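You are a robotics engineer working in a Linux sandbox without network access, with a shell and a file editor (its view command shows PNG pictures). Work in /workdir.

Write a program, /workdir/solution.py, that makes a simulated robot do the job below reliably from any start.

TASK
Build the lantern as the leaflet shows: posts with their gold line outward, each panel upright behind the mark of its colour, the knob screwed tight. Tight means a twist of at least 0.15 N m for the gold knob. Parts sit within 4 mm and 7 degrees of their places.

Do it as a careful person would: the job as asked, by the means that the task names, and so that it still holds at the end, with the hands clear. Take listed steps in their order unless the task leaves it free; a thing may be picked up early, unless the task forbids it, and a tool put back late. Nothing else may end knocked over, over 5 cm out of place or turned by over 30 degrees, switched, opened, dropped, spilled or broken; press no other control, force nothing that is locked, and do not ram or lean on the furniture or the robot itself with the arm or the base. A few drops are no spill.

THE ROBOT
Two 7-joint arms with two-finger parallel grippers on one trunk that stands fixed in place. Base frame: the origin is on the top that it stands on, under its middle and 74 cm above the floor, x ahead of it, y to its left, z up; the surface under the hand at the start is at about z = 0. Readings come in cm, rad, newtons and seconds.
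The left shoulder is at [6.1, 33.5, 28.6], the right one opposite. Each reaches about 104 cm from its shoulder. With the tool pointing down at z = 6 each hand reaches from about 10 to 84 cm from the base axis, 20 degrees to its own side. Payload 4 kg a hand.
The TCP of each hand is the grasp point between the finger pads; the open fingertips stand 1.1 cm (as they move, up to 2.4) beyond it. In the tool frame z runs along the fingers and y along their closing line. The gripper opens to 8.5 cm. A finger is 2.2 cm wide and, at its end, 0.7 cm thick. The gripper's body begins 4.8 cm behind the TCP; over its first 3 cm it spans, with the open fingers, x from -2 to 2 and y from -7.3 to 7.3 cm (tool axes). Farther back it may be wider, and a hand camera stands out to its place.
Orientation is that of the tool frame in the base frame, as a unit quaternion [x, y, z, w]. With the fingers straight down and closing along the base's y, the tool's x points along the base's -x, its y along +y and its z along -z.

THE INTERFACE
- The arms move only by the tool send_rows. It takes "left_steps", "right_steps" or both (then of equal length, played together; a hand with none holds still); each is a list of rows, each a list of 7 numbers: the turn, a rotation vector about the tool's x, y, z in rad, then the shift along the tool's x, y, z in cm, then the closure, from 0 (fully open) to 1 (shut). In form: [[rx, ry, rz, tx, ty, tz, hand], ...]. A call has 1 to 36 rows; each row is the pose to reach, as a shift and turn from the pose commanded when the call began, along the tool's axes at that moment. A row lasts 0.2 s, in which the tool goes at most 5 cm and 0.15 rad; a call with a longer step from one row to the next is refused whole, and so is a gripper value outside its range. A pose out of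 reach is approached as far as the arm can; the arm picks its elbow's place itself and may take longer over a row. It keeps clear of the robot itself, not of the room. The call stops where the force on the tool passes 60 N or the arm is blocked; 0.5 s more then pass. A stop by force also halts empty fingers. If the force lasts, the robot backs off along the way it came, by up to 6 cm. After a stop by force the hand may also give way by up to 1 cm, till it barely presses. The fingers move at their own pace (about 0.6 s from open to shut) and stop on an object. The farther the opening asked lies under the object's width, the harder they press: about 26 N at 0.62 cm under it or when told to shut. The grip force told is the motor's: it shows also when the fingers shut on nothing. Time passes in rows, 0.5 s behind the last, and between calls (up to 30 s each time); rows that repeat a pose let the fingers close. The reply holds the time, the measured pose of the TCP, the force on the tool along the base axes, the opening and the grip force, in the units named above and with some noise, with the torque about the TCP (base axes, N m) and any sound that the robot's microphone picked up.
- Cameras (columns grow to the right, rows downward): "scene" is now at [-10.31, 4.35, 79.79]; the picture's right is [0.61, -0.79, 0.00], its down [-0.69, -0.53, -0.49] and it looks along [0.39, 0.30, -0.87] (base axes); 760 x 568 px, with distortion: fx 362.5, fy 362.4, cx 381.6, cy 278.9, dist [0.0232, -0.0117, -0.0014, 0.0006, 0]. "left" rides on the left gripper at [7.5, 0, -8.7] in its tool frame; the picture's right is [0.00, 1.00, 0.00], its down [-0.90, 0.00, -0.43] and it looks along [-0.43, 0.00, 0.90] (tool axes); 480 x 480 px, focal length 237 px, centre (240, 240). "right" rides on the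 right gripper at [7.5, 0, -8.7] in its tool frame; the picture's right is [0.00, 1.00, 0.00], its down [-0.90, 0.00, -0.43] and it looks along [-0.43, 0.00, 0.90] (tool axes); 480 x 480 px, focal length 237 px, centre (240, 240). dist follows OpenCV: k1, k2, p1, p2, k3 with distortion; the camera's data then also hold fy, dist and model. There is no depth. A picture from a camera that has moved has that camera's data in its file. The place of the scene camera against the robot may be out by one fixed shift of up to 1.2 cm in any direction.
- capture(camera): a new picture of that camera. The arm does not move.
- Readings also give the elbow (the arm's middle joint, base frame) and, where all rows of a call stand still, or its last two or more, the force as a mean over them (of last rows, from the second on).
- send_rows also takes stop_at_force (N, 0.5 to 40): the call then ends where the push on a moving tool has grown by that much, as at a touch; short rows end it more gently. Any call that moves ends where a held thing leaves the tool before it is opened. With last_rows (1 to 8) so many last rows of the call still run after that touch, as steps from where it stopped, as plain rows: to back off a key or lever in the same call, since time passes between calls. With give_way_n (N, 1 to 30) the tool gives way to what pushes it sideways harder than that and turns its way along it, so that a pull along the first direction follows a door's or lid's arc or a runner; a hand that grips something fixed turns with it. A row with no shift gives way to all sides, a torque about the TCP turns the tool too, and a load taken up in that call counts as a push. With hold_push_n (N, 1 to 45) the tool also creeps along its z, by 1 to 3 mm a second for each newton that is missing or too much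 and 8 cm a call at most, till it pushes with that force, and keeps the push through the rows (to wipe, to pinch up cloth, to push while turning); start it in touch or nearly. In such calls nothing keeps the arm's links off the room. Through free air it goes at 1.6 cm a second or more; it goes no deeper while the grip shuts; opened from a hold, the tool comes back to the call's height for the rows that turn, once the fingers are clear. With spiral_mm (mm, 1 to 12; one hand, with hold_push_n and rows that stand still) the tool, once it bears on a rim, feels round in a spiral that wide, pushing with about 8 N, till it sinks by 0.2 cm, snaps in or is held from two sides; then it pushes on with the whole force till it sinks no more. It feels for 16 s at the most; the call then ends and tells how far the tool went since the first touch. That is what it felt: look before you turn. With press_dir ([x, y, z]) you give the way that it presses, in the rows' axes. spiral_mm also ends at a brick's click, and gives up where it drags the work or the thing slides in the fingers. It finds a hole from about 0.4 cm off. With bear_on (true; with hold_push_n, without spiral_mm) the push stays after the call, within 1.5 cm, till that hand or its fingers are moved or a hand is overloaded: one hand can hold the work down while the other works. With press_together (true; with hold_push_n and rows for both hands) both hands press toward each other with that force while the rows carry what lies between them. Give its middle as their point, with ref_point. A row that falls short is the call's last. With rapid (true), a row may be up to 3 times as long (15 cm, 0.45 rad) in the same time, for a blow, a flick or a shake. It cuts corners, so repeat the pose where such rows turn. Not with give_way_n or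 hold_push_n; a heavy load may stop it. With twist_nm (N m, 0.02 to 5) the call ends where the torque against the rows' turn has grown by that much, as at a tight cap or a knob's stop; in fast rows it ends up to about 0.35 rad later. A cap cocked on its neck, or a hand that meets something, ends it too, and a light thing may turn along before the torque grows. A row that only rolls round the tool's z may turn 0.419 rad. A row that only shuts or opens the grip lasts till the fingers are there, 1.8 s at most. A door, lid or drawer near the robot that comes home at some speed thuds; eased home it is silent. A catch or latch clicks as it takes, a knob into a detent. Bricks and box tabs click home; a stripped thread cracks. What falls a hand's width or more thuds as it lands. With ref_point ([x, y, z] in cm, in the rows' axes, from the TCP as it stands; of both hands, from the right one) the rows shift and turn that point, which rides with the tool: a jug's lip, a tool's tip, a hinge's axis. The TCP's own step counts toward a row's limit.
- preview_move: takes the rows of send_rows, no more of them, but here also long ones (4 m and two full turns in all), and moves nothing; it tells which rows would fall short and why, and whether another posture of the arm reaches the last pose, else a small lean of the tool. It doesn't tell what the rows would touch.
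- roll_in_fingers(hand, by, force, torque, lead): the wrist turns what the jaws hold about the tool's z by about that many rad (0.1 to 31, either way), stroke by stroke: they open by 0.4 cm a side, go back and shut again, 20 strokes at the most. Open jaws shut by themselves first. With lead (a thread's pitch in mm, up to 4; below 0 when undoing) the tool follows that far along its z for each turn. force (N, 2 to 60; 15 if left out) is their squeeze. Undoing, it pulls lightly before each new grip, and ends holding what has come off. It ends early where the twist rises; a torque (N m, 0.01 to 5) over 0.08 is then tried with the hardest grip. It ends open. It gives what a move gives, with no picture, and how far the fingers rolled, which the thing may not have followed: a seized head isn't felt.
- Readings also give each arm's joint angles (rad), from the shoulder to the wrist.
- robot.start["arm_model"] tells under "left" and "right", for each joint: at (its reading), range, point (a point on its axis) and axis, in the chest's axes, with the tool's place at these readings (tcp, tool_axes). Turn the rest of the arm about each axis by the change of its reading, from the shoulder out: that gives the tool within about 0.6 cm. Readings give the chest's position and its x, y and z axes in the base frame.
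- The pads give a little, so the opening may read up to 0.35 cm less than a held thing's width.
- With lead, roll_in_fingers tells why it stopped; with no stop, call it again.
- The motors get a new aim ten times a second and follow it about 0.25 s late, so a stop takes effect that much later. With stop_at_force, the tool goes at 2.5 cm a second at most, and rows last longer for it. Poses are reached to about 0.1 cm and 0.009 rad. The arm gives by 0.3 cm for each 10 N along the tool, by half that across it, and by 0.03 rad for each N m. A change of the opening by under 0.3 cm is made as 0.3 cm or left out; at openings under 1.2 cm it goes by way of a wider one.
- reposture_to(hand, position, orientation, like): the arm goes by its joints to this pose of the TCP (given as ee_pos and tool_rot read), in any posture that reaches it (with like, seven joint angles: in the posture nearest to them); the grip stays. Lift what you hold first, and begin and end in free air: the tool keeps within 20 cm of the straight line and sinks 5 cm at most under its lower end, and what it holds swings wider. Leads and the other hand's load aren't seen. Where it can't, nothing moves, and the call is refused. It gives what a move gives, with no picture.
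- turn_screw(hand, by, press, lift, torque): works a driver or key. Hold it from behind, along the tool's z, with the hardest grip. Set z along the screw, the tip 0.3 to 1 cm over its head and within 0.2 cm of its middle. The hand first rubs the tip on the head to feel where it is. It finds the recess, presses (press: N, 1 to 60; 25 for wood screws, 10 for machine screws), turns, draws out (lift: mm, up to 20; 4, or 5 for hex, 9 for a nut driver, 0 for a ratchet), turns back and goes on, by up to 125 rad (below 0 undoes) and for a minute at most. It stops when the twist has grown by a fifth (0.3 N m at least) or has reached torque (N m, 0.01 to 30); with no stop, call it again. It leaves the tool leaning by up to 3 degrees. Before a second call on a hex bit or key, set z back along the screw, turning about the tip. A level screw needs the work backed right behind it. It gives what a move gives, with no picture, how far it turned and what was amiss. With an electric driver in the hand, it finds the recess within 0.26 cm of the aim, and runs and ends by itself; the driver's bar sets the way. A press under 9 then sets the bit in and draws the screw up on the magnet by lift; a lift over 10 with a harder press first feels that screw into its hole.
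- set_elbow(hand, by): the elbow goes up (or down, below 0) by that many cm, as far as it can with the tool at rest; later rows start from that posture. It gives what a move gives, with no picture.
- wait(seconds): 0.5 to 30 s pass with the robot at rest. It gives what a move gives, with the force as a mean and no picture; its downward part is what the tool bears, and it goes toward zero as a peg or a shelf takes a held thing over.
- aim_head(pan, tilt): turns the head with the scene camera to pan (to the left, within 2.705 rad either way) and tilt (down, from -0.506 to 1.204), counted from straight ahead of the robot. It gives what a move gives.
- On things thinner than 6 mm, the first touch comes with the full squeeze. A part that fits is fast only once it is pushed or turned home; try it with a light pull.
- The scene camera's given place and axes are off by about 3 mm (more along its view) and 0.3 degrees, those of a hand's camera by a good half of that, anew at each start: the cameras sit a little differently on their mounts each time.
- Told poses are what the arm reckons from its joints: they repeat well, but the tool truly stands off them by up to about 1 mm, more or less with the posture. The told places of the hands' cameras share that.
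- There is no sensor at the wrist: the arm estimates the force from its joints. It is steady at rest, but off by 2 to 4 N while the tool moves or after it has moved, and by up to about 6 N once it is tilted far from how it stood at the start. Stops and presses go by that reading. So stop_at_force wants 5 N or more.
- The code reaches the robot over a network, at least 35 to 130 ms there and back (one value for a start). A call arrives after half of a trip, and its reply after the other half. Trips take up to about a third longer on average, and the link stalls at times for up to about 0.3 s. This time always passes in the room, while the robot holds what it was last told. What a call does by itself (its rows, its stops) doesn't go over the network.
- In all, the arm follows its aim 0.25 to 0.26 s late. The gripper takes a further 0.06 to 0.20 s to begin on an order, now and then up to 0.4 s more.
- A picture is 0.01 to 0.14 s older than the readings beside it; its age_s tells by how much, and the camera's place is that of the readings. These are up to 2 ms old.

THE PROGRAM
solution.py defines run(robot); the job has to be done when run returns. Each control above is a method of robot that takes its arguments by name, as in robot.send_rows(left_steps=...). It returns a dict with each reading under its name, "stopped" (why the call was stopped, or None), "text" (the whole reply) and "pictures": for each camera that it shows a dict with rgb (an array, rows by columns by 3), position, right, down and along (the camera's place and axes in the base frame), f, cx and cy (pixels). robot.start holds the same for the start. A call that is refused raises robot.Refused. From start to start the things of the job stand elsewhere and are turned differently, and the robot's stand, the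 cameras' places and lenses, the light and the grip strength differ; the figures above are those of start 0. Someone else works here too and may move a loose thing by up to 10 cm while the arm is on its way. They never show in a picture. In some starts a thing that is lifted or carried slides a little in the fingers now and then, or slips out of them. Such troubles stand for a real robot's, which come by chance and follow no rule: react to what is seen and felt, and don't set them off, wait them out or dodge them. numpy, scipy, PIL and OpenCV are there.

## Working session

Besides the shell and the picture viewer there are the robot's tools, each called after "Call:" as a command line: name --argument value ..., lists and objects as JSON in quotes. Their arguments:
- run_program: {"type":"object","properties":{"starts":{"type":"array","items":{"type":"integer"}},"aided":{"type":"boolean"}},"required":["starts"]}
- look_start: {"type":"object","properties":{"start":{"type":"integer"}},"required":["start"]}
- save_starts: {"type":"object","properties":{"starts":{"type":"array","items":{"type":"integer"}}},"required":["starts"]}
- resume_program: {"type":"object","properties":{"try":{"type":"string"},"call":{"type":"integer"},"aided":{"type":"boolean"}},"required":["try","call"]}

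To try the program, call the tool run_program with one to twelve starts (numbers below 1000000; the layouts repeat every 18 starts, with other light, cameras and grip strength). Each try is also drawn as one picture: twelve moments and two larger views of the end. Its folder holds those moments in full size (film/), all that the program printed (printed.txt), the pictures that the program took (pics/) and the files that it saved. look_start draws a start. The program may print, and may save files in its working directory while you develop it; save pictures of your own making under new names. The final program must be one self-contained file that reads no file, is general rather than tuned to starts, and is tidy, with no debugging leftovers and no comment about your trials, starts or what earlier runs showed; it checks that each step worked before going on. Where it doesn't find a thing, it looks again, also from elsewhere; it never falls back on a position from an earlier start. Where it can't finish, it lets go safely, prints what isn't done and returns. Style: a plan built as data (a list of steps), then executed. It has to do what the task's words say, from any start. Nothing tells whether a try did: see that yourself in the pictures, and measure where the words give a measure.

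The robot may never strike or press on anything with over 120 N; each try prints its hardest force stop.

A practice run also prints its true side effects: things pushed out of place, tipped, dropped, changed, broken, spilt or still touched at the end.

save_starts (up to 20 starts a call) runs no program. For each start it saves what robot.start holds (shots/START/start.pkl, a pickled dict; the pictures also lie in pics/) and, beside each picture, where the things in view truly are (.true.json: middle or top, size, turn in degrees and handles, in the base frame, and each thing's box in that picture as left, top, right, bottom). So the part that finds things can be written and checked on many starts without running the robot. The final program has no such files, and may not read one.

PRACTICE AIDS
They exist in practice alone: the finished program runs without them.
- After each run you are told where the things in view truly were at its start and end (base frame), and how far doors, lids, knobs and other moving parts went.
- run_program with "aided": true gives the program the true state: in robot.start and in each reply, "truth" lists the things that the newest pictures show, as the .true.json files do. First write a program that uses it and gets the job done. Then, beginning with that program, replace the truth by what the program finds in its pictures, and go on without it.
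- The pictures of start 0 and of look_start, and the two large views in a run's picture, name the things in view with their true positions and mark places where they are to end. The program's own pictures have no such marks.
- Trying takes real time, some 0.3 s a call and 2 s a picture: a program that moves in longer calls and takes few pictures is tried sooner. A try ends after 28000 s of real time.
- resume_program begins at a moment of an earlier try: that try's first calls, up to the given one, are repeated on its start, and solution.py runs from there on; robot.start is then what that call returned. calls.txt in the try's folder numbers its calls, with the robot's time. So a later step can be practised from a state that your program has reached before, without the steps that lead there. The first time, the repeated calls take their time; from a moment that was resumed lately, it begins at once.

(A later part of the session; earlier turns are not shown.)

```bash
cd /workdir && cat src/a_geometry.py src/b_things.py src/c_arm.py
```

```text
"""Builds the six-sided lantern with the left arm and its hand camera.

Lengths are in cm and angles in rad; poses are 4 x 4 matrices in the base frame.
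Every thing is a set of convex pieces, which serve to find it in pictures and to
keep the arm clear of it.
"""
from collections import namedtuple
from contextlib import suppress
from copy import copy
from functools import lru_cache
from itertools import combinations, product

import cv2
import numpy as np
from scipy.optimize import linear_sum_assignment
from scipy.spatial import ConvexHull, cKDTree
from scipy.spatial.transform import Rotation


class Trouble(Exception):
    """A step did not work out as planned."""


class NoWay(Trouble):
    """The arm can't get somewhere; nothing has moved."""


class Slipped(Trouble):
    """The held part has left the fingers."""


# ---------------------------------------------------------------- geometry

X, Y, Z = np.eye(3)
DEG = np.pi / 180
SIXTH = np.pi / 3
inv, norm = np.linalg.inv, np.linalg.norm


def shift(x=0.0, y=0.0, z=0.0):
    pose = np.eye(4)
    pose[:3, 3] = x, y, z
    return pose


def spin(axis, angle=1.0):
    pose = np.eye(4)
    pose[:3, :3] = cv2.Rodrigues(np.asarray(axis, float) * angle)[0]
    return pose


def screw(six):
    """The pose for a shift and a rotation vector."""
    return shift(*six[:3]) @ spin(six[3:])


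def unscrew(pose):
    return np.r_[pose[:3, 3], Rotation.from_matrix(pose[:3, :3]).as_rotvec()]


def moved(pose, points):
    return points @ pose[:3, :3].T + pose[:3, 3]


def thinned(points, pitch):
    return points[np.unique(np.round(points / pitch), axis=0, return_index=True)[1]]


def heading(pose):
    return np.arctan2(pose[1, 0], pose[0, 0])


def tilt(pose):
    return np.arccos(np.clip(pose[2, 2], -1, 1))


def turns(pose, count):
    return [pose @ spin(Z, k * 2 * np.pi / count) for k in range(count)]


def pointing_down(yaw, lean):
    """A tool that points down; a lean above 0 puts its camera on the under side."""
    return spin(Z, yaw) @ spin(Y, np.pi - lean)


class Piece:
    """A convex solid of one colour."""

    def __init__(self, points, colour=None, pose=np.eye(4)):
        points = moved(pose, np.array(points, float))
        hull = ConvexHull(points)
        self.colour = colour
        self.corners = points[hull.vertices]
        self.triangles = points[hull.simplices]
        self.planes = hull.equations[np.unique(hull.equations.round(3) + 0.0, axis=0, return_index=True)[1]]

    def edges(self):
        """Each edge's two ends and the normals of its two faces."""
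        on = abs(self.corners @ self.planes[:, :3].T + self.planes[:, 3]) < 2e-3
        for i, j in combinations(range(len(on)), 2):
            faces = self.planes[on[i] & on[j], :3]
            if len(faces) == 2:
                yield self.corners[i], self.corners[j], faces[0], faces[1]

    def skin(self, pitch):
        """Points all over the surface, about pitch apart."""
        points = []
        for a, b, c in self.triangles:
            n = int(np.ceil(max(norm(b - a), norm(c - a), norm(c - b)) / pitch))
            u, v = (np.array([(i, j) for i in range(n + 1) for j in range(n + 1 - i)]) / n).T
            points.append(a + u[:, None] * (b - a) + v[:, None] * (c - a))
        return thinned(np.concatenate([self.corners] + points), pitch / 1.3)


def box(xs, ys, zs, colour=None, pose=np.eye(4)):
    """A box; a single number for xs or ys is a width about the middle."""
    xs, ys = ((-s / 2, s / 2) if np.isscalar(s) else s for s in (xs, ys))
    return Piece(list(product(xs, ys, zs)), colour, pose)


def lathe(sides, profile, colour=None, pose=np.eye(4)):
    """A many-sided solid from (radius, height) pairs, with a corner on the x axis."""
    angles = np.arange(sides) * 2 * np.pi / sides
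    return Piece([(r * np.cos(a), r * np.sin(a), z) for r, z in profile for a in angles], colour, pose)


class Solid:
    """Several convex pieces, for quick tests on many points."""

    def __init__(self, pieces):
        self.pieces = pieces
        self.planes = np.concatenate([p.planes for p in pieces])
        self.firsts = np.cumsum([0] + [len(p.planes) for p in pieces[:-1]])
        self.corners = np.concatenate([p.corners for p in pieces])
        self.first_corners = np.cumsum([0] + [len(p.corners) for p in pieces[:-1]])
        self.low, self.high = self.corners.min(0), self.corners.max(0)
        self.middle = (self.low + self.high) / 2
        self.radius = norm(self.corners - self.middle, axis=1).max()

    def distances(self, points):
        """From each point to each piece."""
        return np.maximum.reduceat(points @ self.planes[:, :3].T + self.planes[:, 3], self.firsts, axis=1)

    def hides(self, points, eye, slack=0.03):
        """Which points lie behind the solid as seen from the eye."""
        rays = points - eye
        height = self.planes[:, :3] @ eye + self.planes[:, 3] + slack
        rate = rays @ self.planes[:, :3].T
        cross = -height / np.where(abs(rate) < 1e-9, 1e-9, rate)
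        enter = np.maximum.reduceat(np.where(rate <= -1e-9, cross, 0), self.firsts, axis=1)
        leave = np.minimum.reduceat(np.where(rate > -1e-9, cross, 1), self.firsts, axis=1)
        return (np.maximum(enter, 0) < np.minimum(leave, 1)).any(1)


# ---------------------------------------------------------------- the hand

OPEN = 8.5


def linkage(width):
    """The angle of the finger links and the place (y, z) of a fingertip's pivot."""
    angle = np.arccos((width / 2 - 0.57) / np.hypot(3.7, 4.4)) - np.arctan2(4.4, 3.7)
    return angle, np.array([width / 2 + 0.75, -7.75 + 3.7 * np.sin(angle) + 4.4 * np.cos(angle)])


def fingertip(width):
    """How far the fingertips stand beyond the TCP."""
    return linkage(width)[1][1] + 4.45


@lru_cache(None)
def hand(width):
    """The gripper, its camera and the wrist in the tool frame."""
    angle, pivot = linkage(width)
    driver, spring = np.array([3.06, -8.35]), np.array([1.32, -7.75])
    knuckle = driver + 3.17 * np.array([np.cos(angle - 0.12), np.sin(angle - 0.12)])
    coupler = pivot + (1.8, -0.65)
    ring = np.array([(np.cos(a), np.sin(a)) for a in np.arange(8) * np.pi / 4])
    pad = [(width / 2 + y, pivot[1] + z) for y, z in ((0, 0.6), (0, 4.45), (0.7, 4.45), (1.35, 1.4))]
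    outlines = [(1.1, pad),
                (1.35, [*(pivot + 0.6 * ring), *(coupler + 0.6 * ring), pad[3]]),
                (1.95, [*(pivot + 0.55 * ring), *(spring + 0.55 * ring)]),
                (1.4, [*(driver + 0.8 * ring), *(knuckle + 0.8 * ring), *(coupler + 0.6 * ring)])]
    fingers = [Piece([(x, side * y, z) for y, z in outline for x in (-half, half)])
               for half, outline in outlines for side in (-1, 1)]
    return Solid(fingers + [box(4.0, 4.6, (-8, -4.8)),
                            lathe(12, [(2.2, -6.5), (3.9, -9.5), (3.9, -14.2)]),
                            box((-5.7, 0), 5.0, (-13, -8)),
                            box((0, 10.0), 4.8, (-12.5, -8)),
                            box((0, 8.5), 10.0, (-19.5, -14.5)),
                            lathe(10, [(5.0, -14.2), (5.0, -32)])])
# ---------------------------------------------------------------- the things

FOOT_TOP, ROD_TOP, RING = 2.0, 19.7, 7.2
TENON, SHOULDER, POST_LENGTH = 1.4, 12.35, 13.6
PANEL_HEIGHT, PLATE, ROOF_TOP = 10.8, 0.8, 4.6
CROWN_SEAT, ROOF_SEAT = FOOT_TOP - TENON + SHOULDER, 14.5
KNOB_SEAT = ROOF_SEAT + ROOF_TOP
CORNERS = [spin(Z, k * SIXTH) @ shift(RING) for k in range(6)]
SIDES = [spin(Z, (k + 0.5) * SIXTH) for k in range(6)]
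POST_SLOTS = [shift(x, y, 0.9) for x, y in product((-2.5, 2.5), (-5.5, 0, 5.5))]
PANEL_SLOTS = [shift(x, y, 0.6) for x, y in product((-4.2, 4.2), (-4.0, 0, 4.0))]


def post_pieces():
    body = (TENON, SHOULDER)
    core = [(0.61, 0), (0.234, 0.655), (-0.684, 0.125), (-0.684, -0.125), (0.234, -0.655)]
    pieces = [Piece([(x, y, z) for x, y in core for z in body], "red"),
              box(1.08, 1.08, (0, TENON), "tan"),
              lathe(4, [(0.495, SHOULDER), (0.495, POST_LENGTH - 0.4), (0.18, POST_LENGTH)], "tan", spin(Z, np.pi / 4))]
    for side, rail in product((-1, 1), ((0.28, 0.53), (-0.53, -0.28))):
        pieces.append(box((0.3, 0.96), rail, body, "red", spin(Z, side * 2 * SIXTH)))
    return pieces


class Shape:
    """What all things of one kind share: their solid, edges and points to look at."""

    def __init__(self, pieces, prints=(), repeat=2 * np.pi, pitch=1.0, rests=(np.eye(4),)):
        self.solid, self.repeat, self.rests = Solid(pieces), repeat, rests
        self.skin = thinned(np.concatenate([piece.skin(max(pitch, 0.9)) for piece in pieces]), 0.5)
        lines = [edge for piece in pieces for edge in piece.edges()]
        lines += [(a, b, Z, -Z) for piece in prints for a, b, *faces in piece.edges() if np.max(faces, axis=0)[2] > 0.99]
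        edges = np.array([(a + (b - a) * part, (b - a) / norm(b - a), first, second) for a, b, first, second in lines
                          for part in np.linspace(0, 1, 2 * int(norm(b - a) / pitch * 2 + 1) + 1)[1::2]])
        point, _, first, second = edges.transpose(1, 0, 2)
        bare = [self.solid.distances(point + 0.02 * way).min(1) > 0
                for way in (first + second, 2 * first - second, 2 * second - first)]
        self.edges = edges[np.all(bare, axis=0) | ((first * second).sum(1) < -0.99)]
        probes = []
        for piece in [*pieces, *prints]:
            for point in piece.skin(pitch):
                normal = piece.planes[piece.planes @ np.r_[point, 1] > -1e-3, :3].mean(0)
                inward = (piece.corners.mean(0) - point) * (0.12 if piece in pieces else 0.4)
                probes.append((point + inward, normal, piece.colour))
        self.probes, self.normals, self.colours = map(np.array, zip(*probes))


SHAPES = {
    "foot": Shape([lathe(6, [(9.2, 0), (9.2, FOOT_TOP)], "brown"), lathe(8, [(0.3, FOOT_TOP), (0.3, ROD_TOP)], "any")],
                  [box(1.2, 1.2, (FOOT_TOP - 0.02, FOOT_TOP), "any", corner) for corner in CORNERS]
                  + [box((6.8, 7.68), 3.68, (FOOT_TOP - 0.02, FOOT_TOP), "mark", side) for side in SIDES], SIXTH),
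    "crown": Shape([lathe(6, [(9.0, 0), (9.0, PLATE)], "brown"), lathe(6, [(2.0, PLATE), (2.0, 2.55), (1.72, 2.8)], "brown")],
                   [box(0.86, 0.86, (PLATE - 0.02, PLATE), "brown", corner) for corner in CORNERS], SIXTH),
    "roof": Shape([lathe(6, [(10.0, 0), (10.0, 0.8), (2.4, 3.2)], "red"), lathe(20, [(1.46, 3.2), (1.46, ROOF_TOP)], "red")],
                  repeat=SIXTH),
    "lamp": Shape([lathe(24, [(2.02, 0), (2.02, 2.8)], "white"), lathe(24, [(1.62, 2.8), (1.45, 4.2), (0.87, 4.8)], "gold")],
                  repeat=0, pitch=0.7),
    "knob": Shape([lathe(20, [(1.28, 0), (1.37, 0.12), (1.37, 1.35), (0.6, 1.8)], "gold"),
                   lathe(20, [(0.6, 1.8), (0.88, 2.28), (0.85, 2.72), (0.15, 3.3)], "gold")],
                  repeat=0, pitch=0.6, rests=(np.eye(4), shift(-1, 0, 1.33) @ spin(Y, np.pi / 2))),
    "post": Shape(post_pieces(), pitch=0.6),
    "panel": Shape([box(6.2, 0.4, (0, PANEL_HEIGHT), "any")], repeat=np.pi, pitch=0.8),
    "post rack": Shape([box(9.5, 15.9, (0, 2.4), "tan")], repeat=np.pi),
    "panel rack": Shape([box(17.0, 11.5, (0, 2.2), "tan")], repeat=np.pi),
    "carton": Shape([box(22.0, 15.0, (0, 12.0), "tan")], repeat=np.pi, pitch=2.5),
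    "leaflet": Shape([Piece([(x, y, z) for x, z in ((7, 0), (-7, 0), (-7, 26.6)) for y in (-21, 21)], "white")], pitch=2.5),
}


class Thing:
    """One thing in the room; it moves with its holder, if it has one."""

    def __init__(self, kind, pose, holder=None):
        self.kind, self.shape, self.pose = kind, SHAPES[kind], pose
        self.holder, self.load, self.colour = None, [], None
        self.put_on(holder)

    def put_on(self, holder):
        if self.holder:
            self.holder.load.remove(self)
        if holder:
            holder.load.append(self)
        self.holder = holder

    @property
    def group(self):
        return [self, *self.load]

    @property
    def place(self):
        return self.pose[:3, 3]

    def move_to(self, pose):
        change = pose @ inv(self.pose)
        for thing in self.group:
            thing.pose = change @ thing.pose
# ---------------------------------------------------------------- the arm

class Chain:
    """Forward and inverse kinematics of one arm."""

    def __init__(self, start, side):
        model = start["arm_model"][side]
        axes, origin = np.array(start["chest axes"], float).T, np.array(start["chest position"], float)
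        self.at = np.array(model["at"])
        self.low, self.high = np.array(model["range"]).T
        self.points = np.array(model["point"]) @ axes.T + origin
        self.axes = np.array(model["axis"]) @ axes.T
        self.axes /= norm(self.axes, axis=1)[:, None]
        self.tcp = axes @ model["tcp"] + origin
        self.tool = Rotation.from_matrix(axes @ np.array(model["tool_axes"]).T).as_matrix()
        self.base = self.points[0, :2]
        self.shoulder = np.r_[self.base, self.points[1, 2]]
        upright, points, _ = self.forward(np.zeros(7))
        self.links = np.diff([*points[1::2, 2], upright[2, 3]])

    def forward(self, angles):
        """The tool's pose, and a point on each joint's axis and its direction."""
        turn, offset = np.eye(3), np.zeros(3)
        points, axes = np.empty((7, 3)), np.empty((7, 3))
        for i in range(7):
            points[i], axes[i] = turn @ self.points[i] + offset, turn @ self.axes[i]
            turn = turn @ cv2.Rodrigues(self.axes[i] * (angles[i] - self.at[i]))[0]
            offset = points[i] - turn @ self.points[i]
        pose = shift(*(turn @ self.tcp + offset))
        pose[:3, :3] = turn @ self.tool
        return pose, points, axes

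    def postures(self, pose, swivel):
        """Joint angles for a pose with the third joint at swivel, the links' small side offsets left out."""
        wrist = pose[:3, 3] - self.links[2] * pose[:3, 2] - self.shoulder
        upper, lower = self.links[:2]
        bend = np.arccos(np.clip((wrist @ wrist - upper ** 2 - lower ** 2) / (2 * upper * lower), -1, 1))
        ahead, aside = lower * np.sin(bend) * np.cos(swivel), lower * np.sin(bend) * np.sin(swivel)
        out = wrist[0] ** 2 + wrist[1] ** 2 - aside ** 2
        if out < 25 or not 0.3 < bend < self.high[3]:
            return []
        swing = np.arctan2(aside, out ** 0.5) - np.arctan2(wrist[1], wrist[0])
        pitch = np.arctan2(out ** 0.5, wrist[2]) - np.arctan2(ahead, upper + lower * np.cos(bend))
        rest = (spin(Z, -swing) @ spin(Y, pitch) @ spin(Z, swivel) @ spin(Y, bend)).T[:3, :3] @ pose[:3, :3]
        both = [np.array([swing, pitch, swivel, bend, np.arctan2(flip * rest[1, 2], flip * rest[0, 2]),
                          flip * np.arccos(np.clip(rest[2, 2], -1, 1)), np.arctan2(-flip * rest[2, 1], flip * rest[2, 0])])
                for flip in (1, -1)]
        return [angles for angles in both if (abs(angles) < self.high - 0.09).all() and abs(swing) < 2.4]

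    def reach(self, pose, near):
        """The posture for a pose that follows on from a near one, or None."""
        return next((angles for angles in self.postures(pose, near[2]) if abs(angles - near).max() < 1.3), None)

    def exact(self, pose, angles):
        """Corrects a posture for the links' side offsets."""
        for _ in range(3):
            now, points, axes = self.forward(angles)
            error = np.r_[(pose - now)[:3, 3] / 30, unscrew(pose @ inv(now))[3:]]
            jacobian = np.c_[np.cross(axes, now[:3, 3] - points) / 30, axes].T
            angles = angles + jacobian.T @ np.linalg.solve(jacobian @ jacobian.T + 1e-3 * np.eye(6), error)
        return angles


class Arm:
    """Moves one arm and keeps track of what it was last told and what it read."""

    def __init__(self, robot, side):
        self.robot, self.side = robot, side
        self.chain = Chain(robot.start, side)
        self.reply = robot.start
        self.aim = self.pose
        self.closure = 1 - self.opening / OPEN

    def reading(self, name):
        return np.array(self.reply[f"{self.side}_{name}"], float)

    @property
    def pose(self):
        pose = shift(*self.reading("ee_pos"))
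        pose[:3, :3] = Rotation.from_quat(self.reading("tool_rot")).as_matrix()
        return pose

    @property
    def angles(self):
        return self.reading("joint angles")

    @property
    def width(self):
        return float(self.reading("gripper_width"))

    @property
    def opening(self):
        """The width to the nearest mm, for the hand's shape."""
        return round(min(self.width, OPEN), 1)

    def call(self, control, aim, **arguments):
        """Runs one control; tells whether it was stopped."""
        try:
            self.reply = getattr(self.robot, control)(**arguments)
        except self.robot.Refused as refusal:
            raise NoWay(f"the robot refused a move ({refusal})")
        stopped = self.reply["stopped"]
        self.aim = self.pose if stopped or aim is None else aim
        if stopped and "left the tool" in stopped:
            raise Slipped("the part slipped out of the fingers")
        return bool(stopped)

    def rows(self, poses, **options):
        rows = [[*map(float, np.roll(unscrew(inv(self.aim) @ pose), 3)), self.closure] for pose in poses]
        return self.call("send_rows", None if "hold_push_n" in options else poses[-1], **{f"{self.side}_steps": rows}, **options)

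    def line(self, goal, step=2.5, **options):
        """Goes straight to a pose and rests there; tells whether it was stopped on the way."""
        start, way = self.aim, unscrew(inv(self.aim) @ goal)
        count = int(max(1, np.ceil(norm(way[:3]) / step), np.ceil(norm(way[3:]) / 0.12)))
        poses = [start @ screw(way * k / count) for k in range(1, count + 1)] + [goal]
        return any(self.rows(poses[i:i + 36], **options) for i in range(0, len(poses), 36))

    def go(self, goal, step=2.5, **options):
        """A straight move that has to arrive."""
        if self.line(goal, step, **options):
            raise Trouble("the hand met something on its way")
        self.arrived(goal)

    def arrived(self, goal):
        miss = unscrew(inv(goal) @ self.pose)
        if norm(miss[:3]) > 0.4 or norm(miss[3:]) > 0.04:
            self.aim = self.pose
            raise Trouble("the arm fell short of its aim")

    def grip(self, width):
        self.closure = float(1 - width / OPEN)
        self.rows([self.aim] * 4)

    def swing(self, angles, pose=None):
        """Goes by the joints to a posture."""
        pose = self.chain.forward(angles)[0] if pose is None else pose
        if self.call("reposture_to", pose, hand=self.side, position=pose[:3, 3].tolist(),
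                     orientation=Rotation.from_matrix(pose[:3, :3]).as_quat().tolist(), like=angles.tolist()):
            raise Trouble("the arm met something on its way")
        self.arrived(pose)
```

```bash
cd /workdir && cat src/d_vision.py src/e_plan.py
```

```text
# ---------------------------------------------------------------- pictures

COLOURS = ["table", "any", "red", "brown", "tan", "white", "gold", "mark"]


def ramp(value, low, high):
    return np.clip((value - low) / (high - low), 0, 1)


def colour_maps(rgb, free):
    """How much each pixel speaks for (+) or against (-) each colour, judged against the blue table."""
    logs = np.log(rgb + 4)
    blue = free & (logs[..., 2] - logs[..., 0] > 0.2) & (logs[..., 2] - logs[..., 1] > 0.07) & (rgb[..., 2] > 45)
    if blue.sum() > 3000:
        logs = logs - np.median(logs[blue], axis=0) + np.log([104, 128, 154])
    warm, cool, light = logs[..., 0] - logs[..., 1], logs[..., 2] - logs[..., 1], logs[..., 1] - np.log(128)
    table = ramp(cool - warm, 0.14, 0.26) * ramp(cool, 0.03, 0.1)
    red = ramp(warm, 0.4, 0.65) * ramp(light + warm, -0.55, -0.3)
    brown = ramp(warm, -0.02, 0.08) * ramp(light + warm, 0.2, -0.1) * ramp(cool, -0.4, -0.25) * (1 - red)
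    yellow = ramp(warm, 0.0, 0.08) * ramp(warm, 0.65, 0.45)
    tan = yellow * ramp(cool, -0.1, -0.2) * ramp(cool, -0.85, -0.65) * ramp(light, -0.9, -0.5)
    gold = yellow * ramp(cool, -0.35, -0.6)
    white = ramp(abs(warm), 0.18, 0.1) * ramp(abs(cool + 0.05), 0.25, 0.15) * ramp(light, -0.1, 0.15)
    against = [1 - table, red, brown, tan, white, gold, np.maximum(red, ramp(light, 0.1, 0.3) * (1 - table))]
    return np.stack([1.3 * table - 0.3] + [colour - table for colour in against], -1).astype(np.float32)


@lru_cache(None)
def hand_mask(width, eye, focal, size):
    """Which pixels of the hand camera the hand itself leaves free."""
    eye = np.reshape(eye, (4, 4))
    u, v = np.meshgrid(*[(np.arange(0, size, 4) + 2 - size / 2) / focal] * 2)
    far = moved(eye, 40 * np.c_[u.ravel(), v.ravel(), np.ones(u.size)])
    hidden = Solid(hand(width).pieces[:-3]).hides(far, eye[:3, 3], slack=-0.15).reshape(u.shape)
    return cv2.resize(hidden.astype(np.float32), (size, size)) == 0


class Picture:
    """A picture of the hand camera; mount is the shared correction to the camera's told pose."""

    def __init__(self, data, tool, width, mount):
        self.told = shift(*data["position"])
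        self.told[:3, :3] = Rotation.from_matrix(np.array([data["right"], data["down"], data["along"]]).T).as_matrix()
        self.mount, self.focal = mount, data["f"]
        self.centre = np.array([data["cx"], data["cy"]]) - 0.5
        self.size = len(data["rgb"])
        self.rgb = cv2.GaussianBlur(np.asarray(data["rgb"], np.float32), (0, 0), 0.7)
        self.eye = inv(tool) @ self.told
        self.free = hand_mask(width, tuple(self.eye.round(2).ravel()), self.focal, self.size)
        self.maps = colour_maps(self.rgb, self.free)

    def imagined(self, tool):
        """The same camera with the tool elsewhere, to tell what would be in view."""
        other = copy(self)
        other.told = tool @ self.eye
        return other

    @property
    def pose(self):
        return self.told @ screw(self.mount)

    def pixels(self, points):
        local = moved(inv(self.pose), points)
        return local[..., :2] / np.maximum(local[..., 2:], 0.01) * self.focal + self.centre

    def cells(self, points, free):
        """The nearest row and column for each point, and whether the picture shows that place."""
        u, v = np.moveaxis(np.clip(self.pixels(points) + 0.5, 0, self.size - 1).astype(int), -1, 0)
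        return v, u, (np.minimum(u, v) > 2) & (np.maximum(u, v) < self.size - 3) & free[v, u]

    def sample(self, pixels):
        flat = pixels.reshape(len(pixels), -1, 2).astype(np.float32)
        return cv2.remap(self.rgb, flat, None, cv2.INTER_LINEAR, borderMode=cv2.BORDER_REPLICATE).reshape(*pixels.shape[:-1], 3)

    def shows(self, points, things):
        """Which points are in view and hidden by none of the things."""
        shown = self.cells(points, self.free)[2]
        for thing in things:
            back, solid = inv(thing.pose), thing.shape.solid
            local, eye = moved(back, points), moved(back, self.pose[:3, 3])
            rays = local - eye
            near = shown & (norm(np.cross(rays, solid.middle - eye), axis=1) < solid.radius * norm(rays, axis=1))
            if near.any():
                shown[near] = ~solid.hides(local[near], eye)
        return shown

    def without(self, things, margin=0):
        """The free pixels that show none of the things."""
        free = self.free.astype(np.uint8)
        for thing in things:
            for piece in thing.shape.solid.pieces:
                points = moved(thing.pose, piece.corners)
                points = points[moved(inv(self.pose), points)[:, 2] > 1]
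                if len(points) > 2:
                    cv2.fillConvexPoly(free, cv2.convexHull(self.pixels(points).round().astype(np.int32)), 0)
        return cv2.erode(free, np.ones((2 * margin + 1,) * 2)) > 0


# ---------------------------------------------------------------- finding things by colour

def probes_of(thing, rest, members):
    """Points to look at on a thing in a resting pose, and on the table round it, with their colours."""
    parts = [(rest @ inv(thing.pose) @ member.pose, member.shape) for member in members]
    points = np.concatenate([moved(pose, shape.probes) for pose, shape in parts])
    normals = np.concatenate([shape.normals @ pose[:3, :3].T for pose, shape in parts])
    colours = np.array([COLOURS.index(colour) for _, shape in parts for colour in shape.colours])
    outline = moved(rest, thing.shape.solid.corners)[:, :2]
    outline = outline[ConvexHull(outline).vertices]
    for a, b in zip(outline, np.roll(outline, -1, 0)):
        out = np.r_[b[1] - a[1], a[0] - b[0], 0] / norm(b - a)
        rim = np.c_[np.linspace(a, b, int(norm(b - a)) + 3)[1:-1], np.zeros(int(norm(b - a)) + 1)] + 0.7 * out
        points, normals = np.r_[points, rim], np.r_[normals, [out + 0.3 * Z] * len(rim)]
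        colours = np.r_[colours, [0] * len(rim)]
    keep = np.flatnonzero(normals[:, 2] > -0.5)
    keep = np.random.default_rng(0).permutation(keep)
    rank = np.array([(colours[keep[:i]] == colours[k]).sum() for i, k in enumerate(keep)])
    keep = keep[np.argsort(rank, kind="stable")][:min(200, (rank < 80).sum())]
    return points[keep], normals[keep], colours[keep]


def colour_score(places, probes, pictures, masks):
    """How well the colours agree, from -1 to 1, for each (x, y, yaw)."""
    points, normals, colours = probes
    cos, sin = np.cos(places[:, 2:]), np.sin(places[:, 2:])

    def turned(v):
        return np.stack([cos * v[:, 0] - sin * v[:, 1], sin * v[:, 0] + cos * v[:, 1], 0 * cos + v[:, 2]], -1)

    points, normals = turned(points) + places[:, None] * (1, 1, 0), turned(normals)
    total, count = 0, 0
    for picture, mask in zip(pictures, masks):
        v, u, seen = picture.cells(points, mask)
        seen &= np.einsum("ijk,ijk->ij", normals, picture.pose[:3, 3] - points) > 0
        total, count = total + picture.maps[v, u, colours] * seen, count + seen
    kinds = np.unique(colours)[:, None] == colours
    return ((total @ kinds.T) / (count @ kinds.T + 0.15 * kinds.sum(1))).mean(1)


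def agreement(thing, pictures, known):
    """How well the colours agree with a thing where it is believed to be."""
    probes = probes_of(thing, shift(*-thing.place[:2]) @ thing.pose, [thing])
    return colour_score(np.array([[*thing.place[:2], 0]]), probes, pictures, [p.without(known) for p in pictures])[0]


def search(thing, pictures, known, middle, radius):
    """The best place for a thing within a radius by its colours: (score, pose)."""
    masks = [picture.without(known) for picture in pictures]
    taken = cKDTree(np.concatenate([[(1e3, 1e3)]] + [moved(t.pose, t.shape.skin)[:, :2] for t in known]))
    pitch = np.clip(thing.shape.solid.radius / 5, 0.7, 2.5)
    axis = np.arange(-radius, radius + pitch, pitch)
    grid = np.array([xy for xy in product(axis, axis) if np.hypot(*xy) <= radius]) + middle[:2]
    grid = grid[taken.query(grid)[0] > 1.0]
    rng, best = np.random.default_rng(0), (-1.0, thing.pose)
    for rest in thing.shape.rests:
        probes = probes_of(thing, rest, thing.group)
        spots = [picture.cells(np.c_[grid, np.full(len(grid), 1.0)], mask) for picture, mask in zip(pictures, masks)]
        solid = sum(picture.maps[v, u, 1] * seen for picture, (v, u, seen) in zip(pictures, spots)) > 0
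        repeat = thing.shape.repeat if tilt(rest) < 0.1 else 2 * np.pi
        yaws = np.arange(0, repeat + 1e-6, 0.2 if pitch > 1 else 0.5)
        places = np.array([(*xy, yaw) for xy in grid[solid] for yaw in yaws
                           if thing.kind != "leaflet" or xy @ (np.cos(yaw), np.sin(yaw)) < 0])
        if not len(places):
            continue
        for count, keep in ((12, 3000), (48, 300), (None, 12)):
            few = [array[:count] for array in probes]
            scores = np.concatenate([colour_score(chunk, few, pictures, masks)
                                     for chunk in np.array_split(places, len(places) // 10000 + 1)])
            places = places[np.argsort(-scores)[:keep]]
        for spread in (0.6, 0.4, 0.25, 0.15, 0.1):
            steps = rng.normal(size=(15, *places.shape)) * spread * (pitch, pitch, 0.25 * (repeat > 0))
            places = np.r_[places, (places + steps).reshape(-1, 3)]
            scores = colour_score(places, probes, pictures, masks)
            places = places[np.argsort(-scores)[:12]]
        if scores.max() > best[0]:
            best = scores.max(), shift(*places[0, :2]) @ spin(Z, places[0, 2]) @ rest
    return best


# ---------------------------------------------------------------- fitting things by their edges

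def visible_edges(picture, things, around):
    """Points on the outlines and creases that a picture should show, and the edges' directions there."""
    edges = np.concatenate([thing.shape.edges @ thing.pose[:3, :3].T + np.outer([1, 0, 0, 0], thing.place)
                            for thing in things])
    point, along, first, second = edges.transpose(1, 0, 2)
    sight = picture.pose[:3, 3] - point
    sight /= norm(sight, axis=1)[:, None]
    facing = np.sort([(first * sight).sum(1), (second * sight).sum(1)], axis=0)
    keep = (facing[1] > 0) & ((facing[0] < 0) | (facing[0] > 0.15) & ((first * second).sum(1) < 0.6))
    keep &= abs((along * sight).sum(1)) < 0.97
    keep[keep] = picture.shows(point[keep], around)
    return point[keep], along[keep]


def find_edges(picture, things, around, reach):
    """Looks across each visible edge for the step in colour: points, pixel normals, pixels, found."""
    point, along = visible_edges(picture, things, around)
    if not len(point):
        return point, np.zeros((0, 2)), np.zeros((0, 2)), np.zeros(0, bool)
    pixel = picture.pixels(point)
    tangent = picture.pixels(point + 0.01 * along) - pixel
    tangent /= norm(tangent, axis=1)[:, None]
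    normal = tangent[:, ::-1] * (-1, 1)
    across = np.arange(-reach - 2, reach + 2.1, 0.25)
    spots = pixel[:, None, None] + normal[:, None, None] * across[:, None, None] + tangent[:, None, None] * [[-1], [0], [1]]
    profile = picture.sample(spots).mean(2)
    slope, across = norm(profile[:, 4:] - profile[:, :-4], axis=-1), across[2:-2]
    peaks = (slope >= np.roll(slope, 1, 1)) & (slope >= np.roll(slope, -1, 1)) & (abs(across) <= reach)
    best = (np.sqrt(slope) * peaks * np.exp(-(across / reach) ** 2)).argmax(1)
    height = (slope * peaks)[np.arange(len(best)), best]
    weight = np.clip(slope - 0.7 * height[:, None], 0, None) * (abs(across - across[best, None]) < 1.3) + 1e-9
    offset = (weight * across).sum(1) / weight.sum(1)
    return point, normal, pixel + normal * offset[:, None], height > 3


def fit(thing, pictures, around, play, mount_play=None, reaches=(5, 3, 2, 1.5, 1.5), members=None):
    """Moves a thing until its edges lie on those in the pictures; gives the share that do.

    play is how far it is likely to be off along and about its own axes, or the base's if it lies.
    With mount_play the camera's mount is corrected along with it.
    """
    play = np.r_[play, np.zeros(6) if mount_play is None else mount_play]
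    axes = thing.pose[:3, :3] if tilt(thing.pose) < 0.5 else np.eye(3)
    change, share = np.zeros(12), 0.0
    for reach in reaches if pictures else ():
        rows, misses, expected = [], [], 0
        for picture in pictures:
            point, normal, pixel, found = find_edges(picture, members or thing.group, around, reach)
            expected += len(point)
            point, normal, pixel, eye = point[found], normal[found], pixel[found], picture.pose
            local = moved(inv(eye), point)
            slope = np.c_[normal, -(normal * local[:, :2]).sum(1) / local[:, 2]] * picture.focal / local[:, 2:]
            push = slope @ eye[:3, :3].T
            rows.append(np.c_[push @ axes, np.cross(point - thing.place, push) @ axes, -slope, -np.cross(local, slope)])
            misses.append(((pixel - picture.pixels(point)) * normal).sum(1))
        rows, misses = np.concatenate(rows) * play, np.concatenate(misses)
        if len(misses) < 8:
            return 0.0
        step = np.zeros(12)
        for scale in np.geomspace(reach, max(0.35, reach / 5), 6):
            weight = 1 / (1 + ((misses - rows @ step) / scale) ** 2) ** 2
            step = np.linalg.solve((rows.T * weight) @ rows + np.eye(12), (rows.T * weight) @ misses - change)
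        share = (abs(misses - rows @ step) < 0.8).sum() / expected
        change += step
        step *= play
        thing.move_to(shift(*(thing.place + axes @ step[:3])) @ spin(axes @ step[3:6]) @ shift(*-thing.place) @ thing.pose)
        pictures[0].mount += step[6:]
    return share
# ---------------------------------------------------------------- planning grips and paths

Handling = namedtuple("Handling", "width opening rise yaws leans spots")
Grasp = namedtuple("Grasp", "pose cost")
Move = namedtuple("Move", "cost part goal handling grasp pick_angles place_angles")

# Per kind: its width in the fingers, their opening beforehand, how high it is lifted straight up, the ways
# the fingers may close and lean in degrees, and spots (sideways, lowest finger corner, fingertip overhang).
LEANS = (0, 10, -10, 18, -18, 25, -25, 32, -32, 40, -40)
HANDLING = {
    "lamp": Handling(3.85, 5.8, 5.0, range(0, 360, 20), (0, 20, -20, 36, 40, -56, -62), ((0, 0.35, 1.0),)),
    "post": Handling(1.55, 3.0, 15.5, (90, 270), LEANS, ((-0.16, 9.7, 1.0), (-0.16, 10.4, 1.0))),
    "panel": Handling(0.4, 2.0, 12.5, (0, 180), LEANS, ((0, 8.5, 1.0), (0.6, 8.8, 1.0), (-0.6, 8.8, 1.0))),
    "crown": Handling(3.45, 5.5, 4.0, range(0, 360, 60), (0, 12, -12, 24, -24, -36, -46, -55, -62), ((0, 1.05, 0.8),)),
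    "roof": Handling(2.9, 5.0, 4.0, range(0, 360, 30), (0, 12, -12, -24, -36), ((0, 3.42, 0.7),)),
    "knob": Handling(2.75, 4.6, 5.0, range(0, 360, 30), (0,), ((0, 0.4, 0.45),)),
}
# Grips that serve only to stand a part somewhere else.
REGRIPS = {
    **HANDLING,
    "foot": Handling(0.6, 3.0, 2.0, range(0, 360, 30), (0, -15, 15, -30, 30), ((0, 15.5, 1.0),)),
    "lamp": Handling(3.85, 5.2, 3.0, range(0, 360, 10), (*LEANS, -48, -56, -62), ((0, 1.3, 1.0),)),
    "knob": Handling(2.75, 4.6, 4.0, range(0, 360, 30), (20, -20, 45, -45), ((0, 0.22, 0.45),)),
}
BACK_OFF = 7.0
NEEDED = np.array([0.12] * 2 + [0.3] * 6 + [0.4, 0.6, 0.6, 0.6, 0.8, 0.8])


@lru_cache(None)
def grasps(handling):
    """The tool's poses on a part, in the part's own frame."""
    found = []
    for yaw, lean, (index, (side, floor, overhang)) in product(handling.yaws, handling.leans, enumerate(handling.spots)):
        height = floor + overhang * np.cos(lean * DEG) + 1.1 * abs(np.sin(lean * DEG))
        pose = shift(side, 0, height) @ pointing_down(yaw * DEG, lean * DEG) @ shift(z=overhang - fingertip(handling.width))
        found.append(Grasp(pose, (lean / 25) ** 2 + 0.5 * (index > 0)))
    return found


def tube(a, b, radius):
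    """Points on an upright or slanting column from a to b."""
    ring = [radius * np.array([np.cos(angle), np.sin(angle), 0]) for angle in np.arange(12) * np.pi / 6]
    return (np.linspace(a, b, int(norm(np.subtract(b, a)) / 2) + 2)[:, None] + ring).reshape(-1, 3)


class Space:
    """The room that the things and the robot's own parts leave for the arm."""

    def __init__(self, chain, fixed, things):
        self.chain = chain
        self.points = np.concatenate([fixed] + [moved(thing.pose, thing.shape.skin) for thing in things])
        self.tall = self.points[self.points[:, 2] > 10][::3]

    def gaps(self, pose, solid, extra=np.zeros((0, 3))):
        """The room round each piece of a solid, up to 4 cm."""
        near = self.points[norm(self.points - moved(pose, solid.middle), axis=1) < solid.radius + 4]
        local = moved(inv(pose), np.r_[near, extra])
        local = local[((local > solid.low - 4) & (local < solid.high + 4)).all(1)]
        above_table = np.minimum.reduceat(moved(pose, solid.corners)[:, 2], solid.first_corners)
        return np.minimum(solid.distances(local).min(0, initial=4), above_table)

    def room(self, angles, width, load=None):
        """The least room round the hand, and round the forearm and the load."""
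        pose, joints, _ = self.chain.forward(angles)
        upper_arm = tube(joints[1], joints[3], 5.5)
        forearm = np.linspace(joints[3], joints[5], 7)[1:]
        tall = self.tall[norm(self.tall - forearm[3], axis=1) < 25]
        rest = min(norm(tall[:, None] - forearm, axis=2).min(initial=10), forearm[:, 2].min()) - 5
        if load:
            rest = min(rest, self.gaps(pose @ load.pose, load.part.shape.solid, upper_arm).min())
        return self.gaps(pose, hand(width), upper_arm).min(), rest

    def strain(self, angles):
        """How awkward a posture is: near the joints' ends, twisted, or with a straight wrist."""
        spare = np.minimum(angles - self.chain.low, self.chain.high - angles)
        return (3 * (ramp(spare, 0.45, 0.1) ** 2).sum() + 3 * ramp(abs(angles[5]), 0.45, 0.1)
                + abs(angles[2]) + ramp(abs(angles[4]), 1.2, 2.5))

    def follow(self, stops):
        """Cost and best posture at the first of some (pose, opening) stops, for going on to all the others."""
        options = []
        for swivel in (0, 0.4, -0.4, 0.8, -0.8, 1.2, -1.2):
            for first in self.chain.postures(stops[0][0], swivel):
                postures = [self.chain.reach(pose, first) for pose, _ in stops]
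                if all(angles is not None for angles in postures):
                    options.append((max(map(self.strain, postures)) + abs(np.array(postures) - first).max(), postures))
            if options and min(cost for cost, _ in options) < abs(swivel) + 0.6:
                break
        crowding = 0
        for pose, width in stops if options else ():
            ratio = self.gaps(pose, hand(width)) / NEEDED
            if ratio.min() < 1:
                return np.inf, None
            crowding = max(crowding, 2 * (ramp(ratio, 3, 1) ** 2).sum())
        for cost, postures in sorted(options, key=lambda option: option[0]):
            rooms = [self.room(self.chain.exact(stops[i][0], postures[i]), stops[i][1]) for i in (0, -1)]
            if (np.array(rooms) > (0.05, 1)).all():
                return cost + crowding, postures[0]
        return np.inf, None

    def access(self, pose, handling, rise):
        """Cost and posture for coming to a pose with open fingers and for lifting the part from there."""
        if pose[2, 2] > -0.3:
            return np.inf, None
        return self.follow([(pose @ shift(z=-back), handling.opening) for back in (0, 2.5, BACK_OFF)]
                           + [(shift(z=up) @ pose, handling.width) for up in (0, rise / 3, rise)])

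    def route(self, start, goal, width, load):
        """Postures that lead clear of everything from one posture to another."""
        def room(angles):
            return min(self.room(angles, width, load))

        def exits(angles):
            pose = self.chain.forward(angles)[0]
            out = pose[:2, 3] - self.chain.base
            ways = [shift(*(out * (42 / norm(out) - 1) * pull), up) for up, pull in product((5, 12, 20, 28), (0, 0.3, 0.7))]
            return [angles] + [q for q in (self.chain.reach(way @ pose, angles) for way in ways) if q is not None]

        ends = [(self.chain.forward(angles)[0][:3, 3], room(angles)) for angles in (start, goal)]

        @lru_cache(None)
        def clear(i, j):
            a, b = nodes[i], nodes[j]
            count = int(abs(b - a) @ (60, 60, 30, 45, 25, 30, 10) / 4) + 2
            for angles in np.random.default_rng(0).permutation(np.linspace(a, b, count)):
                place = self.chain.forward(angles)[0][:3, 3]
                if room(angles) < min(3, *(min(0.7 * gap, gap - 0.1) + 0.1 * norm(place - end) for end, gap in ends)):
                    return False
            return True

        if abs(goal - start).max() < 1e-3:
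            return []
        outs, ins = exits(start), exits(goal)
        nodes = outs + ins
        paths = [list(dict.fromkeys((0, i, j, len(outs)))) for i, j in product(range(len(outs)), range(len(outs), len(nodes)))]
        paths.sort(key=lambda path: sum(norm((nodes[i] - nodes[j])[:4]) + 0.1 for i, j in zip(path, path[1:])))
        for path in paths:
            if all(clear(i, j) for i, j in zip(path, path[1:])):
                return [nodes[i] for i in path[1:]]
        raise NoWay("there is no clear way for the arm")


def choose_move(parts, places, handling, drop, space_without, variety):
    """The best next move such that every part still gets one of the places; None if there is none.

    Each place is a list of equally good poses; the part comes down to it from drop above.
    A variety above 0 shuffles the liking for the grips, so that a new try differs from the last.
    """
    options = grasps(handling)
    spaces, goals = [space_without(part) for part in parts], np.array(places)
    base = np.array([grasp.cost for grasp in options]) + variety * np.random.default_rng(variety).random(len(options))
    picks, puts = np.zeros((len(parts), len(options))), np.zeros((*goals.shape[:2], len(options)))
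    known = {}

    def access(index, pose, rise):
        key = index, rise, (pose.round(2) + 0.0).tobytes()
        if key not in known:
            known[key] = spaces[index].access(pose, handling, rise)
        return known[key]

    while True:
        total = (picks[:, None, None] + puts + base).reshape(len(parts), len(places), -1)
        moves, settled = [], True
        for i, j in zip(*linear_sum_assignment(np.minimum(total.min(2), 1e3))):
            variant, k = divmod(total[i, j].argmin(), len(options))
            if np.isinf(total[i, j].min()):
                continue
            picks[i, k], pick = access(i, parts[i].pose @ options[k].pose, handling.rise)
            if pick is not None:
                puts[j, variant, k], place = access(0, goals[j, variant] @ options[k].pose, drop)
                moves.append(Move(picks[i, k] + puts[j, variant, k] + base[k], parts[i], goals[j, variant],
                                  handling, options[k].pose, pick, place))
            settled &= picks[i, k] + puts[j, variant, k] + base[k] < total[i, j].min() + 0.5
        if settled:
            return sorted(moves, key=lambda move: move.cost)
```

```bash
cd /workdir && cat src/f_room.py
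```

```text
# ---------------------------------------------------------------- moving about and looking

KINDS = ["leaflet", "roof", "foot", "crown", "post rack", "carton", "panel rack", "lamp", "knob"]
BYSTANDERS = ["leaflet", "carton"]
CONTENTS = {"post rack": ("post", POST_SLOTS), "panel rack": ("panel", PANEL_SLOTS)}

# Views from high up: bearing from the arm's base in degrees, distance, lean in degrees.
FIRST_VIEWS = [(100, 30, 0), (65, 30, 0), (55, 36, 30), (25, 36, 30), (20, 30, 0), (-25, 30, 0), (-70, 24, 0)]
FURTHER_VIEWS = [(bearing, distance, 20) for distance in (66, 50) for bearing in (55, 40, 25, 70, 10, 90, -15)]
ON_TABLE = (0.5, 0.5, 0, 0, 0, 0.05)


class Observer:
    """Knows where the things are, and takes the hand and its camera round among them."""

    def __init__(self, robot):
        self.robot = robot
        self.arm, self.idle = Arm(robot, "left"), Arm(robot, "right")
        self.chain = self.arm.chain
        self.mount = np.zeros(6)
        self.things, self.lost, self.overview, self.marks = [], [], [], []
        self.load = None

    def all(self, kind):
        return [thing for thing in self.things if thing.kind == kind]

    def the(self, kind):
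        return self.all(kind)[0]

    def standing(self, but=()):
        """The things that are not in the hand."""
        return [thing for thing in self.things if thing not in but and not (self.load and thing in self.load.part.group)]

    def space(self, without=None):
        """The room left by the things, the wall behind the leaflet, the camera mast and the other arm."""
        pose, joints, _ = self.idle.chain.forward(self.idle.angles)
        fixed = [tube(self.chain.shoulder * (1, 1, 0), self.chain.shoulder + 4 * Z, 5.2),
                 tube((0, 0, 13), (-16, 0, 75), 4.5), box((-11, 9), 8, (0, 15)).skin(2),
                 tube(pose[:3, 3], joints[5], 10)]
        for leaflet in self.all("leaflet"):
            fixed.append(moved(leaflet.pose, np.array(list(product([-12], range(-60, 61, 3), range(0, 70, 3))))))
        return Space(self.chain, np.concatenate(fixed), self.standing(without.group if without else ()))

    def travel(self, pose, angles=None):
        """Takes the hand to a pose in free air, round everything known."""
        space = self.space()
        angles = space.follow([(pose, self.arm.opening)])[1] if angles is None else angles
        if angles is None:
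            raise NoWay("a place is out of the arm's reach")
        at = self.arm.angles
        route = space.route(at, self.chain.exact(pose, angles), self.arm.opening, self.load)
        for stop in route:
            for between in np.linspace(at, stop, int(abs(stop - at)[:6].max()) + 2)[1:-1]:
                self.arm.swing(between)
            self.arm.swing(stop, pose if stop is route[-1] else None)
            at = stop

    def picture(self, of_load=False):
        """A picture from here; a held part is masked out unless it is what is looked at."""
        picture = Picture(self.robot.capture(camera="left")["pictures"]["left"], self.arm.pose, self.arm.opening, self.mount)
        if self.load:
            self.load.part.move_to(self.arm.pose @ self.load.pose)
            if not of_load:
                picture.free = picture.without([self.load.part], margin=4)
        return picture

    def view(self, poses):
        """A picture from the first of some poses that the arm can get to, as a list of one or none."""
        for pose in poses:
            with suppress(NoWay):
                self.travel(pose)
                return [self.picture()]
        return []

    def high_view(self, bearing, distance, lean):
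        place = shift(*self.chain.base, 42 if distance < 45 else 34) @ spin(Z, bearing * DEG) @ shift(distance)
        return self.view([place @ pointing_down(0, lean * DEG) @ spin(Z, 0.5)])

    def side_view(self, place, side, height, offset=0):
        """A picture of a place from above, with the camera toward one side of it."""
        out = place[:2] - self.chain.base
        ahead = np.r_[out / norm(out), 0]
        return self.view(shift(*(place[:2] + out * (np.clip(norm(out), *span) / norm(out) - 1)), height + up)
                         @ spin(np.cross(ahead, Z), lean * DEG) @ spin(Z, side + turn) @ shift(offset) @ pointing_down(np.pi, 0)
                         for span, lean in (((24, 64), 0), ((32, 72), 20), ((40, 55), 0))
                         for up in (0, 6) for turn in (0, 0.45, -0.45))

    def close_views(self, things, count=2):
        """Pictures from the best places near the hand for seeing some things."""
        space, start, near, here = self.space(), self.arm.aim, self.arm.angles, self.picture()
        least = min(1.5, 0.8 * min(space.room(near, self.arm.opening, self.load)))

        def worth(way):
            seen = visible_edges(here.imagined(shift(*way) @ start), things, self.standing())[0]
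            return len(seen) * np.exp(-norm(way) / 15)

        def free(way):
            for part in (0.25, 0.5, 0.75, 1):
                pose = shift(*way * part) @ start
                angles = self.chain.reach(pose, near)
                if angles is None or min(space.room(self.chain.exact(pose, angles), self.arm.opening, self.load)) < least:
                    return False
            return True

        ways = []
        for way in sorted(np.array(list(product((0, 6, -6, 15, -15), (0, 6, -6, 15, -15), (0, 5)))), key=worth, reverse=True):
            if len(ways) < count and all(norm(way - other) > 5.5 for other in ways) and (not way.any() or free(way)):
                ways.append(way)
        pictures = [here]
        for way in filter(np.any, ways):
            self.arm.go(shift(*way) @ start)
            pictures.append(self.picture())
            self.arm.go(start)
        return pictures

    def find(self, thing, pictures, middle, radius):
        """Searches for a thing round a place; tells whether it was found."""
        others = self.standing(thing.group)
        score, pose = search(thing, pictures, others, middle, radius)
        if score > 0.5:
            thing.move_to(pose)
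            fit(thing, pictures, others + thing.group, (1, 1, 0, 0, 0, 0.1), members=[thing],
                reaches=(10, 8, 6, 4, 2) if thing.kind in BYSTANDERS else (5, 3, 2, 1.5))
        return score > 0.5

    def locate(self, thing, pictures):
        """Fits a thing that stands on the table to pictures, searching round about if it isn't where it was."""
        firm = [member for member in thing.group if member.kind != "panel" and (member is thing or thing.kind == "foot")]
        before = thing.pose
        share = fit(thing, pictures, self.standing(), ON_TABLE, members=firm)
        if share > 0.45 and agreement(thing, pictures, self.standing([thing])) > 0.2:
            return
        thing.move_to(before)
        if not self.find(thing, pictures, thing.place, 13):
            raise Trouble(f"the {thing.kind} is not where it was")
        fit(thing, pictures, self.standing(), ON_TABLE, members=firm)

    def colour_at(self, points, pictures, around):
        """The logarithms of red, green and blue at those points that the pictures show."""
        shown = [(picture, points[picture.shows(points, around)]) for picture in pictures]
        colours = [picture.sample(picture.pixels(some[:, None]))[:, 0] for picture, some in shown if len(some)]
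        if not colours:
            raise Trouble("a colour can't be seen")
        return np.log(np.concatenate(colours) + 4)

    def red_or_cream(self, patches, pictures):
        """Sorts six patches of points into three red and three cream ones."""
        reds = np.array([np.median(self.colour_at(patch, pictures, self.standing()) @ (1, -1, 0)) for patch in patches])
        if np.diff(np.sort(reds)).argmax() != 2:
            raise Trouble("red and cream can't be told apart")
        return ["red" if red > np.median(reds) else "cream" for red in reds]

    def look_again(self):
        """Checks from high up that each thing is still where it was, and looks for the lost parts."""
        self.arm.grip(OPEN)
        self.overview = [picture for view in FIRST_VIEWS for picture in self.high_view(*view)]
        for thing in self.standing():
            if not thing.holder and thing.kind not in BYSTANDERS:
                with suppress(Trouble):
                    self.locate(thing, self.overview)
        while self.lost:
            self.find_lost(*self.lost[-1])
            self.things += self.lost.pop()[0].group

    def find_lost(self, part, likely):
        """Looks for a part in the likely (pose, holder) places, then round where it was last seen, then everywhere."""
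        last = part.place
        pictures = [picture for side in (0.5, 2.6, 4.7) for picture in self.side_view(last, side, 30)]
        for pose, holder in likely:
            part.move_to(pose)
            share = fit(part, pictures, self.things + [part], (0.1, 0.1, 0.1, 0.01, 0.01, 0.02), reaches=(2, 1.5))
            if share > 0.6 and agreement(part, pictures, self.things) > 0.1:
                part.move_to(pose)
                return part.put_on(holder)
        if not (self.find(part, pictures, last, 18) or self.find(part, pictures + self.overview, last, 60)):
            raise Trouble(f"the {part.kind} is lost")

    # ---- steps

    def park_idle_arm(self):
        """Draws the right hand up and back, out of the left arm's way."""
        pose = shift(z=36 - self.idle.aim[2, 3]) @ self.idle.aim
        self.idle.go(pose)
        out = pose[:2, 3] - self.idle.chain.base
        self.idle.go(shift(*(out * (27 / norm(out) - 1))) @ pose)

    def survey(self):
        """Finds every thing, going to further views while one is missing."""
        self.arm.go(shift(z=max(0, 38 - self.arm.aim[2, 3])) @ self.arm.aim)
        self.arm.grip(OPEN)
        self.things = []
        self.overview = [picture for view in FIRST_VIEWS for picture in self.high_view(*view)]
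        for view in [*FURTHER_VIEWS, None]:
            for kind in KINDS:
                if not self.all(kind):
                    thing = Thing(kind, np.eye(4))
                    content, slots = CONTENTS.get(kind, (None, []))
                    for slot in slots:
                        Thing(content, slot, thing)
                    if self.find(thing, self.overview, self.chain.base + (35, 10), 68):
                        self.things += thing.group
            missing = [kind for kind in KINDS if kind not in BYSTANDERS and not self.all(kind)]
            if not missing:
                return
            self.overview += self.high_view(*view) if view else []
        raise Trouble("not found: " + ", ".join(missing))

    def read_foot(self):
        """Corrects the camera's mount from views all round the foot, and reads the marks' colours."""
        foot = self.the("foot")
        out = foot.place[:2] - self.chain.base
        pictures = [picture for side, height in ((2.4, 27), (0.8, 27), (-0.8, 27), (-2.4, 27), (-2.4, 36), (0.8, 36))
                    for picture in self.side_view(foot.place, np.arctan2(out[1], out[0]) + side, height)]
        if len(pictures) < 3:
            raise Trouble("the foot can't be seen from enough sides")
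        self.locate(foot, pictures)
        fit(foot, pictures, self.things, ON_TABLE, (0.2, 0.2, 0.2, 0.004, 0.004, 0.004))
        mark = np.array([(7.24, y, FOOT_TOP) for y in (-1, 0, 1)])
        self.marks = self.red_or_cream([moved(foot.pose @ side, mark) for side in SIDES], pictures)

    def both_sides(self, rack, across):
        """Measures a rack in pictures from two opposite sides."""
        pictures = [picture for side in (across, across + np.pi)
                    for picture in self.side_view(rack.place, heading(rack.pose) + side, 24, offset=4)]
        self.locate(rack, pictures)
        return pictures

    def read_posts(self):
        """Finds the side of each post that bears the gold line."""
        rack = self.the("post rack")
        pictures = self.both_sides(rack, 0)
        for post in rack.load:
            post.move_to(max(turns(post.pose, 2), key=lambda pose: self.facing(post, pose, pictures)))

    def facing(self, post, pose, pictures):
        """How well a post in this pose agrees with the pictures, by its gold line and by its grooves."""
        strips = moved(pose, np.array([[(0.6, y, z) for y in np.linspace(-0.3, 0.3, 9)] for z in np.arange(4, 11, 0.5)]))
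        gold = []
        for picture in pictures:
            shown = picture.shows(strips[:, 4], self.standing([post]))
            if moved(inv(pose), picture.pose[:3, 3])[0] > 2 and shown.any():
                gold += list((picture.sample(picture.pixels(strips[shown])) @ (0, 1, -1)).max(1) / 100)
        post.move_to(pose)
        return np.median(gold or [0.25]) + fit(post, pictures, self.things, (0.1, 0.1, 0, 0, 0, 0.02), reaches=(2, 1.5))

    def read_panels(self):
        """Tells the red panels from the cream ones."""
        rack = self.the("panel rack")
        pictures = self.both_sides(rack, np.pi / 2)
        faces = np.array(list(product((-2.2, -1.8, 1.8, 2.2), (-0.3, 0.3), range(3, 10))))
        colours = self.red_or_cream([moved(panel.pose, faces) for panel in rack.load], pictures + self.overview)
        for panel, colour in zip(rack.load, colours):
            panel.colour = colour
```

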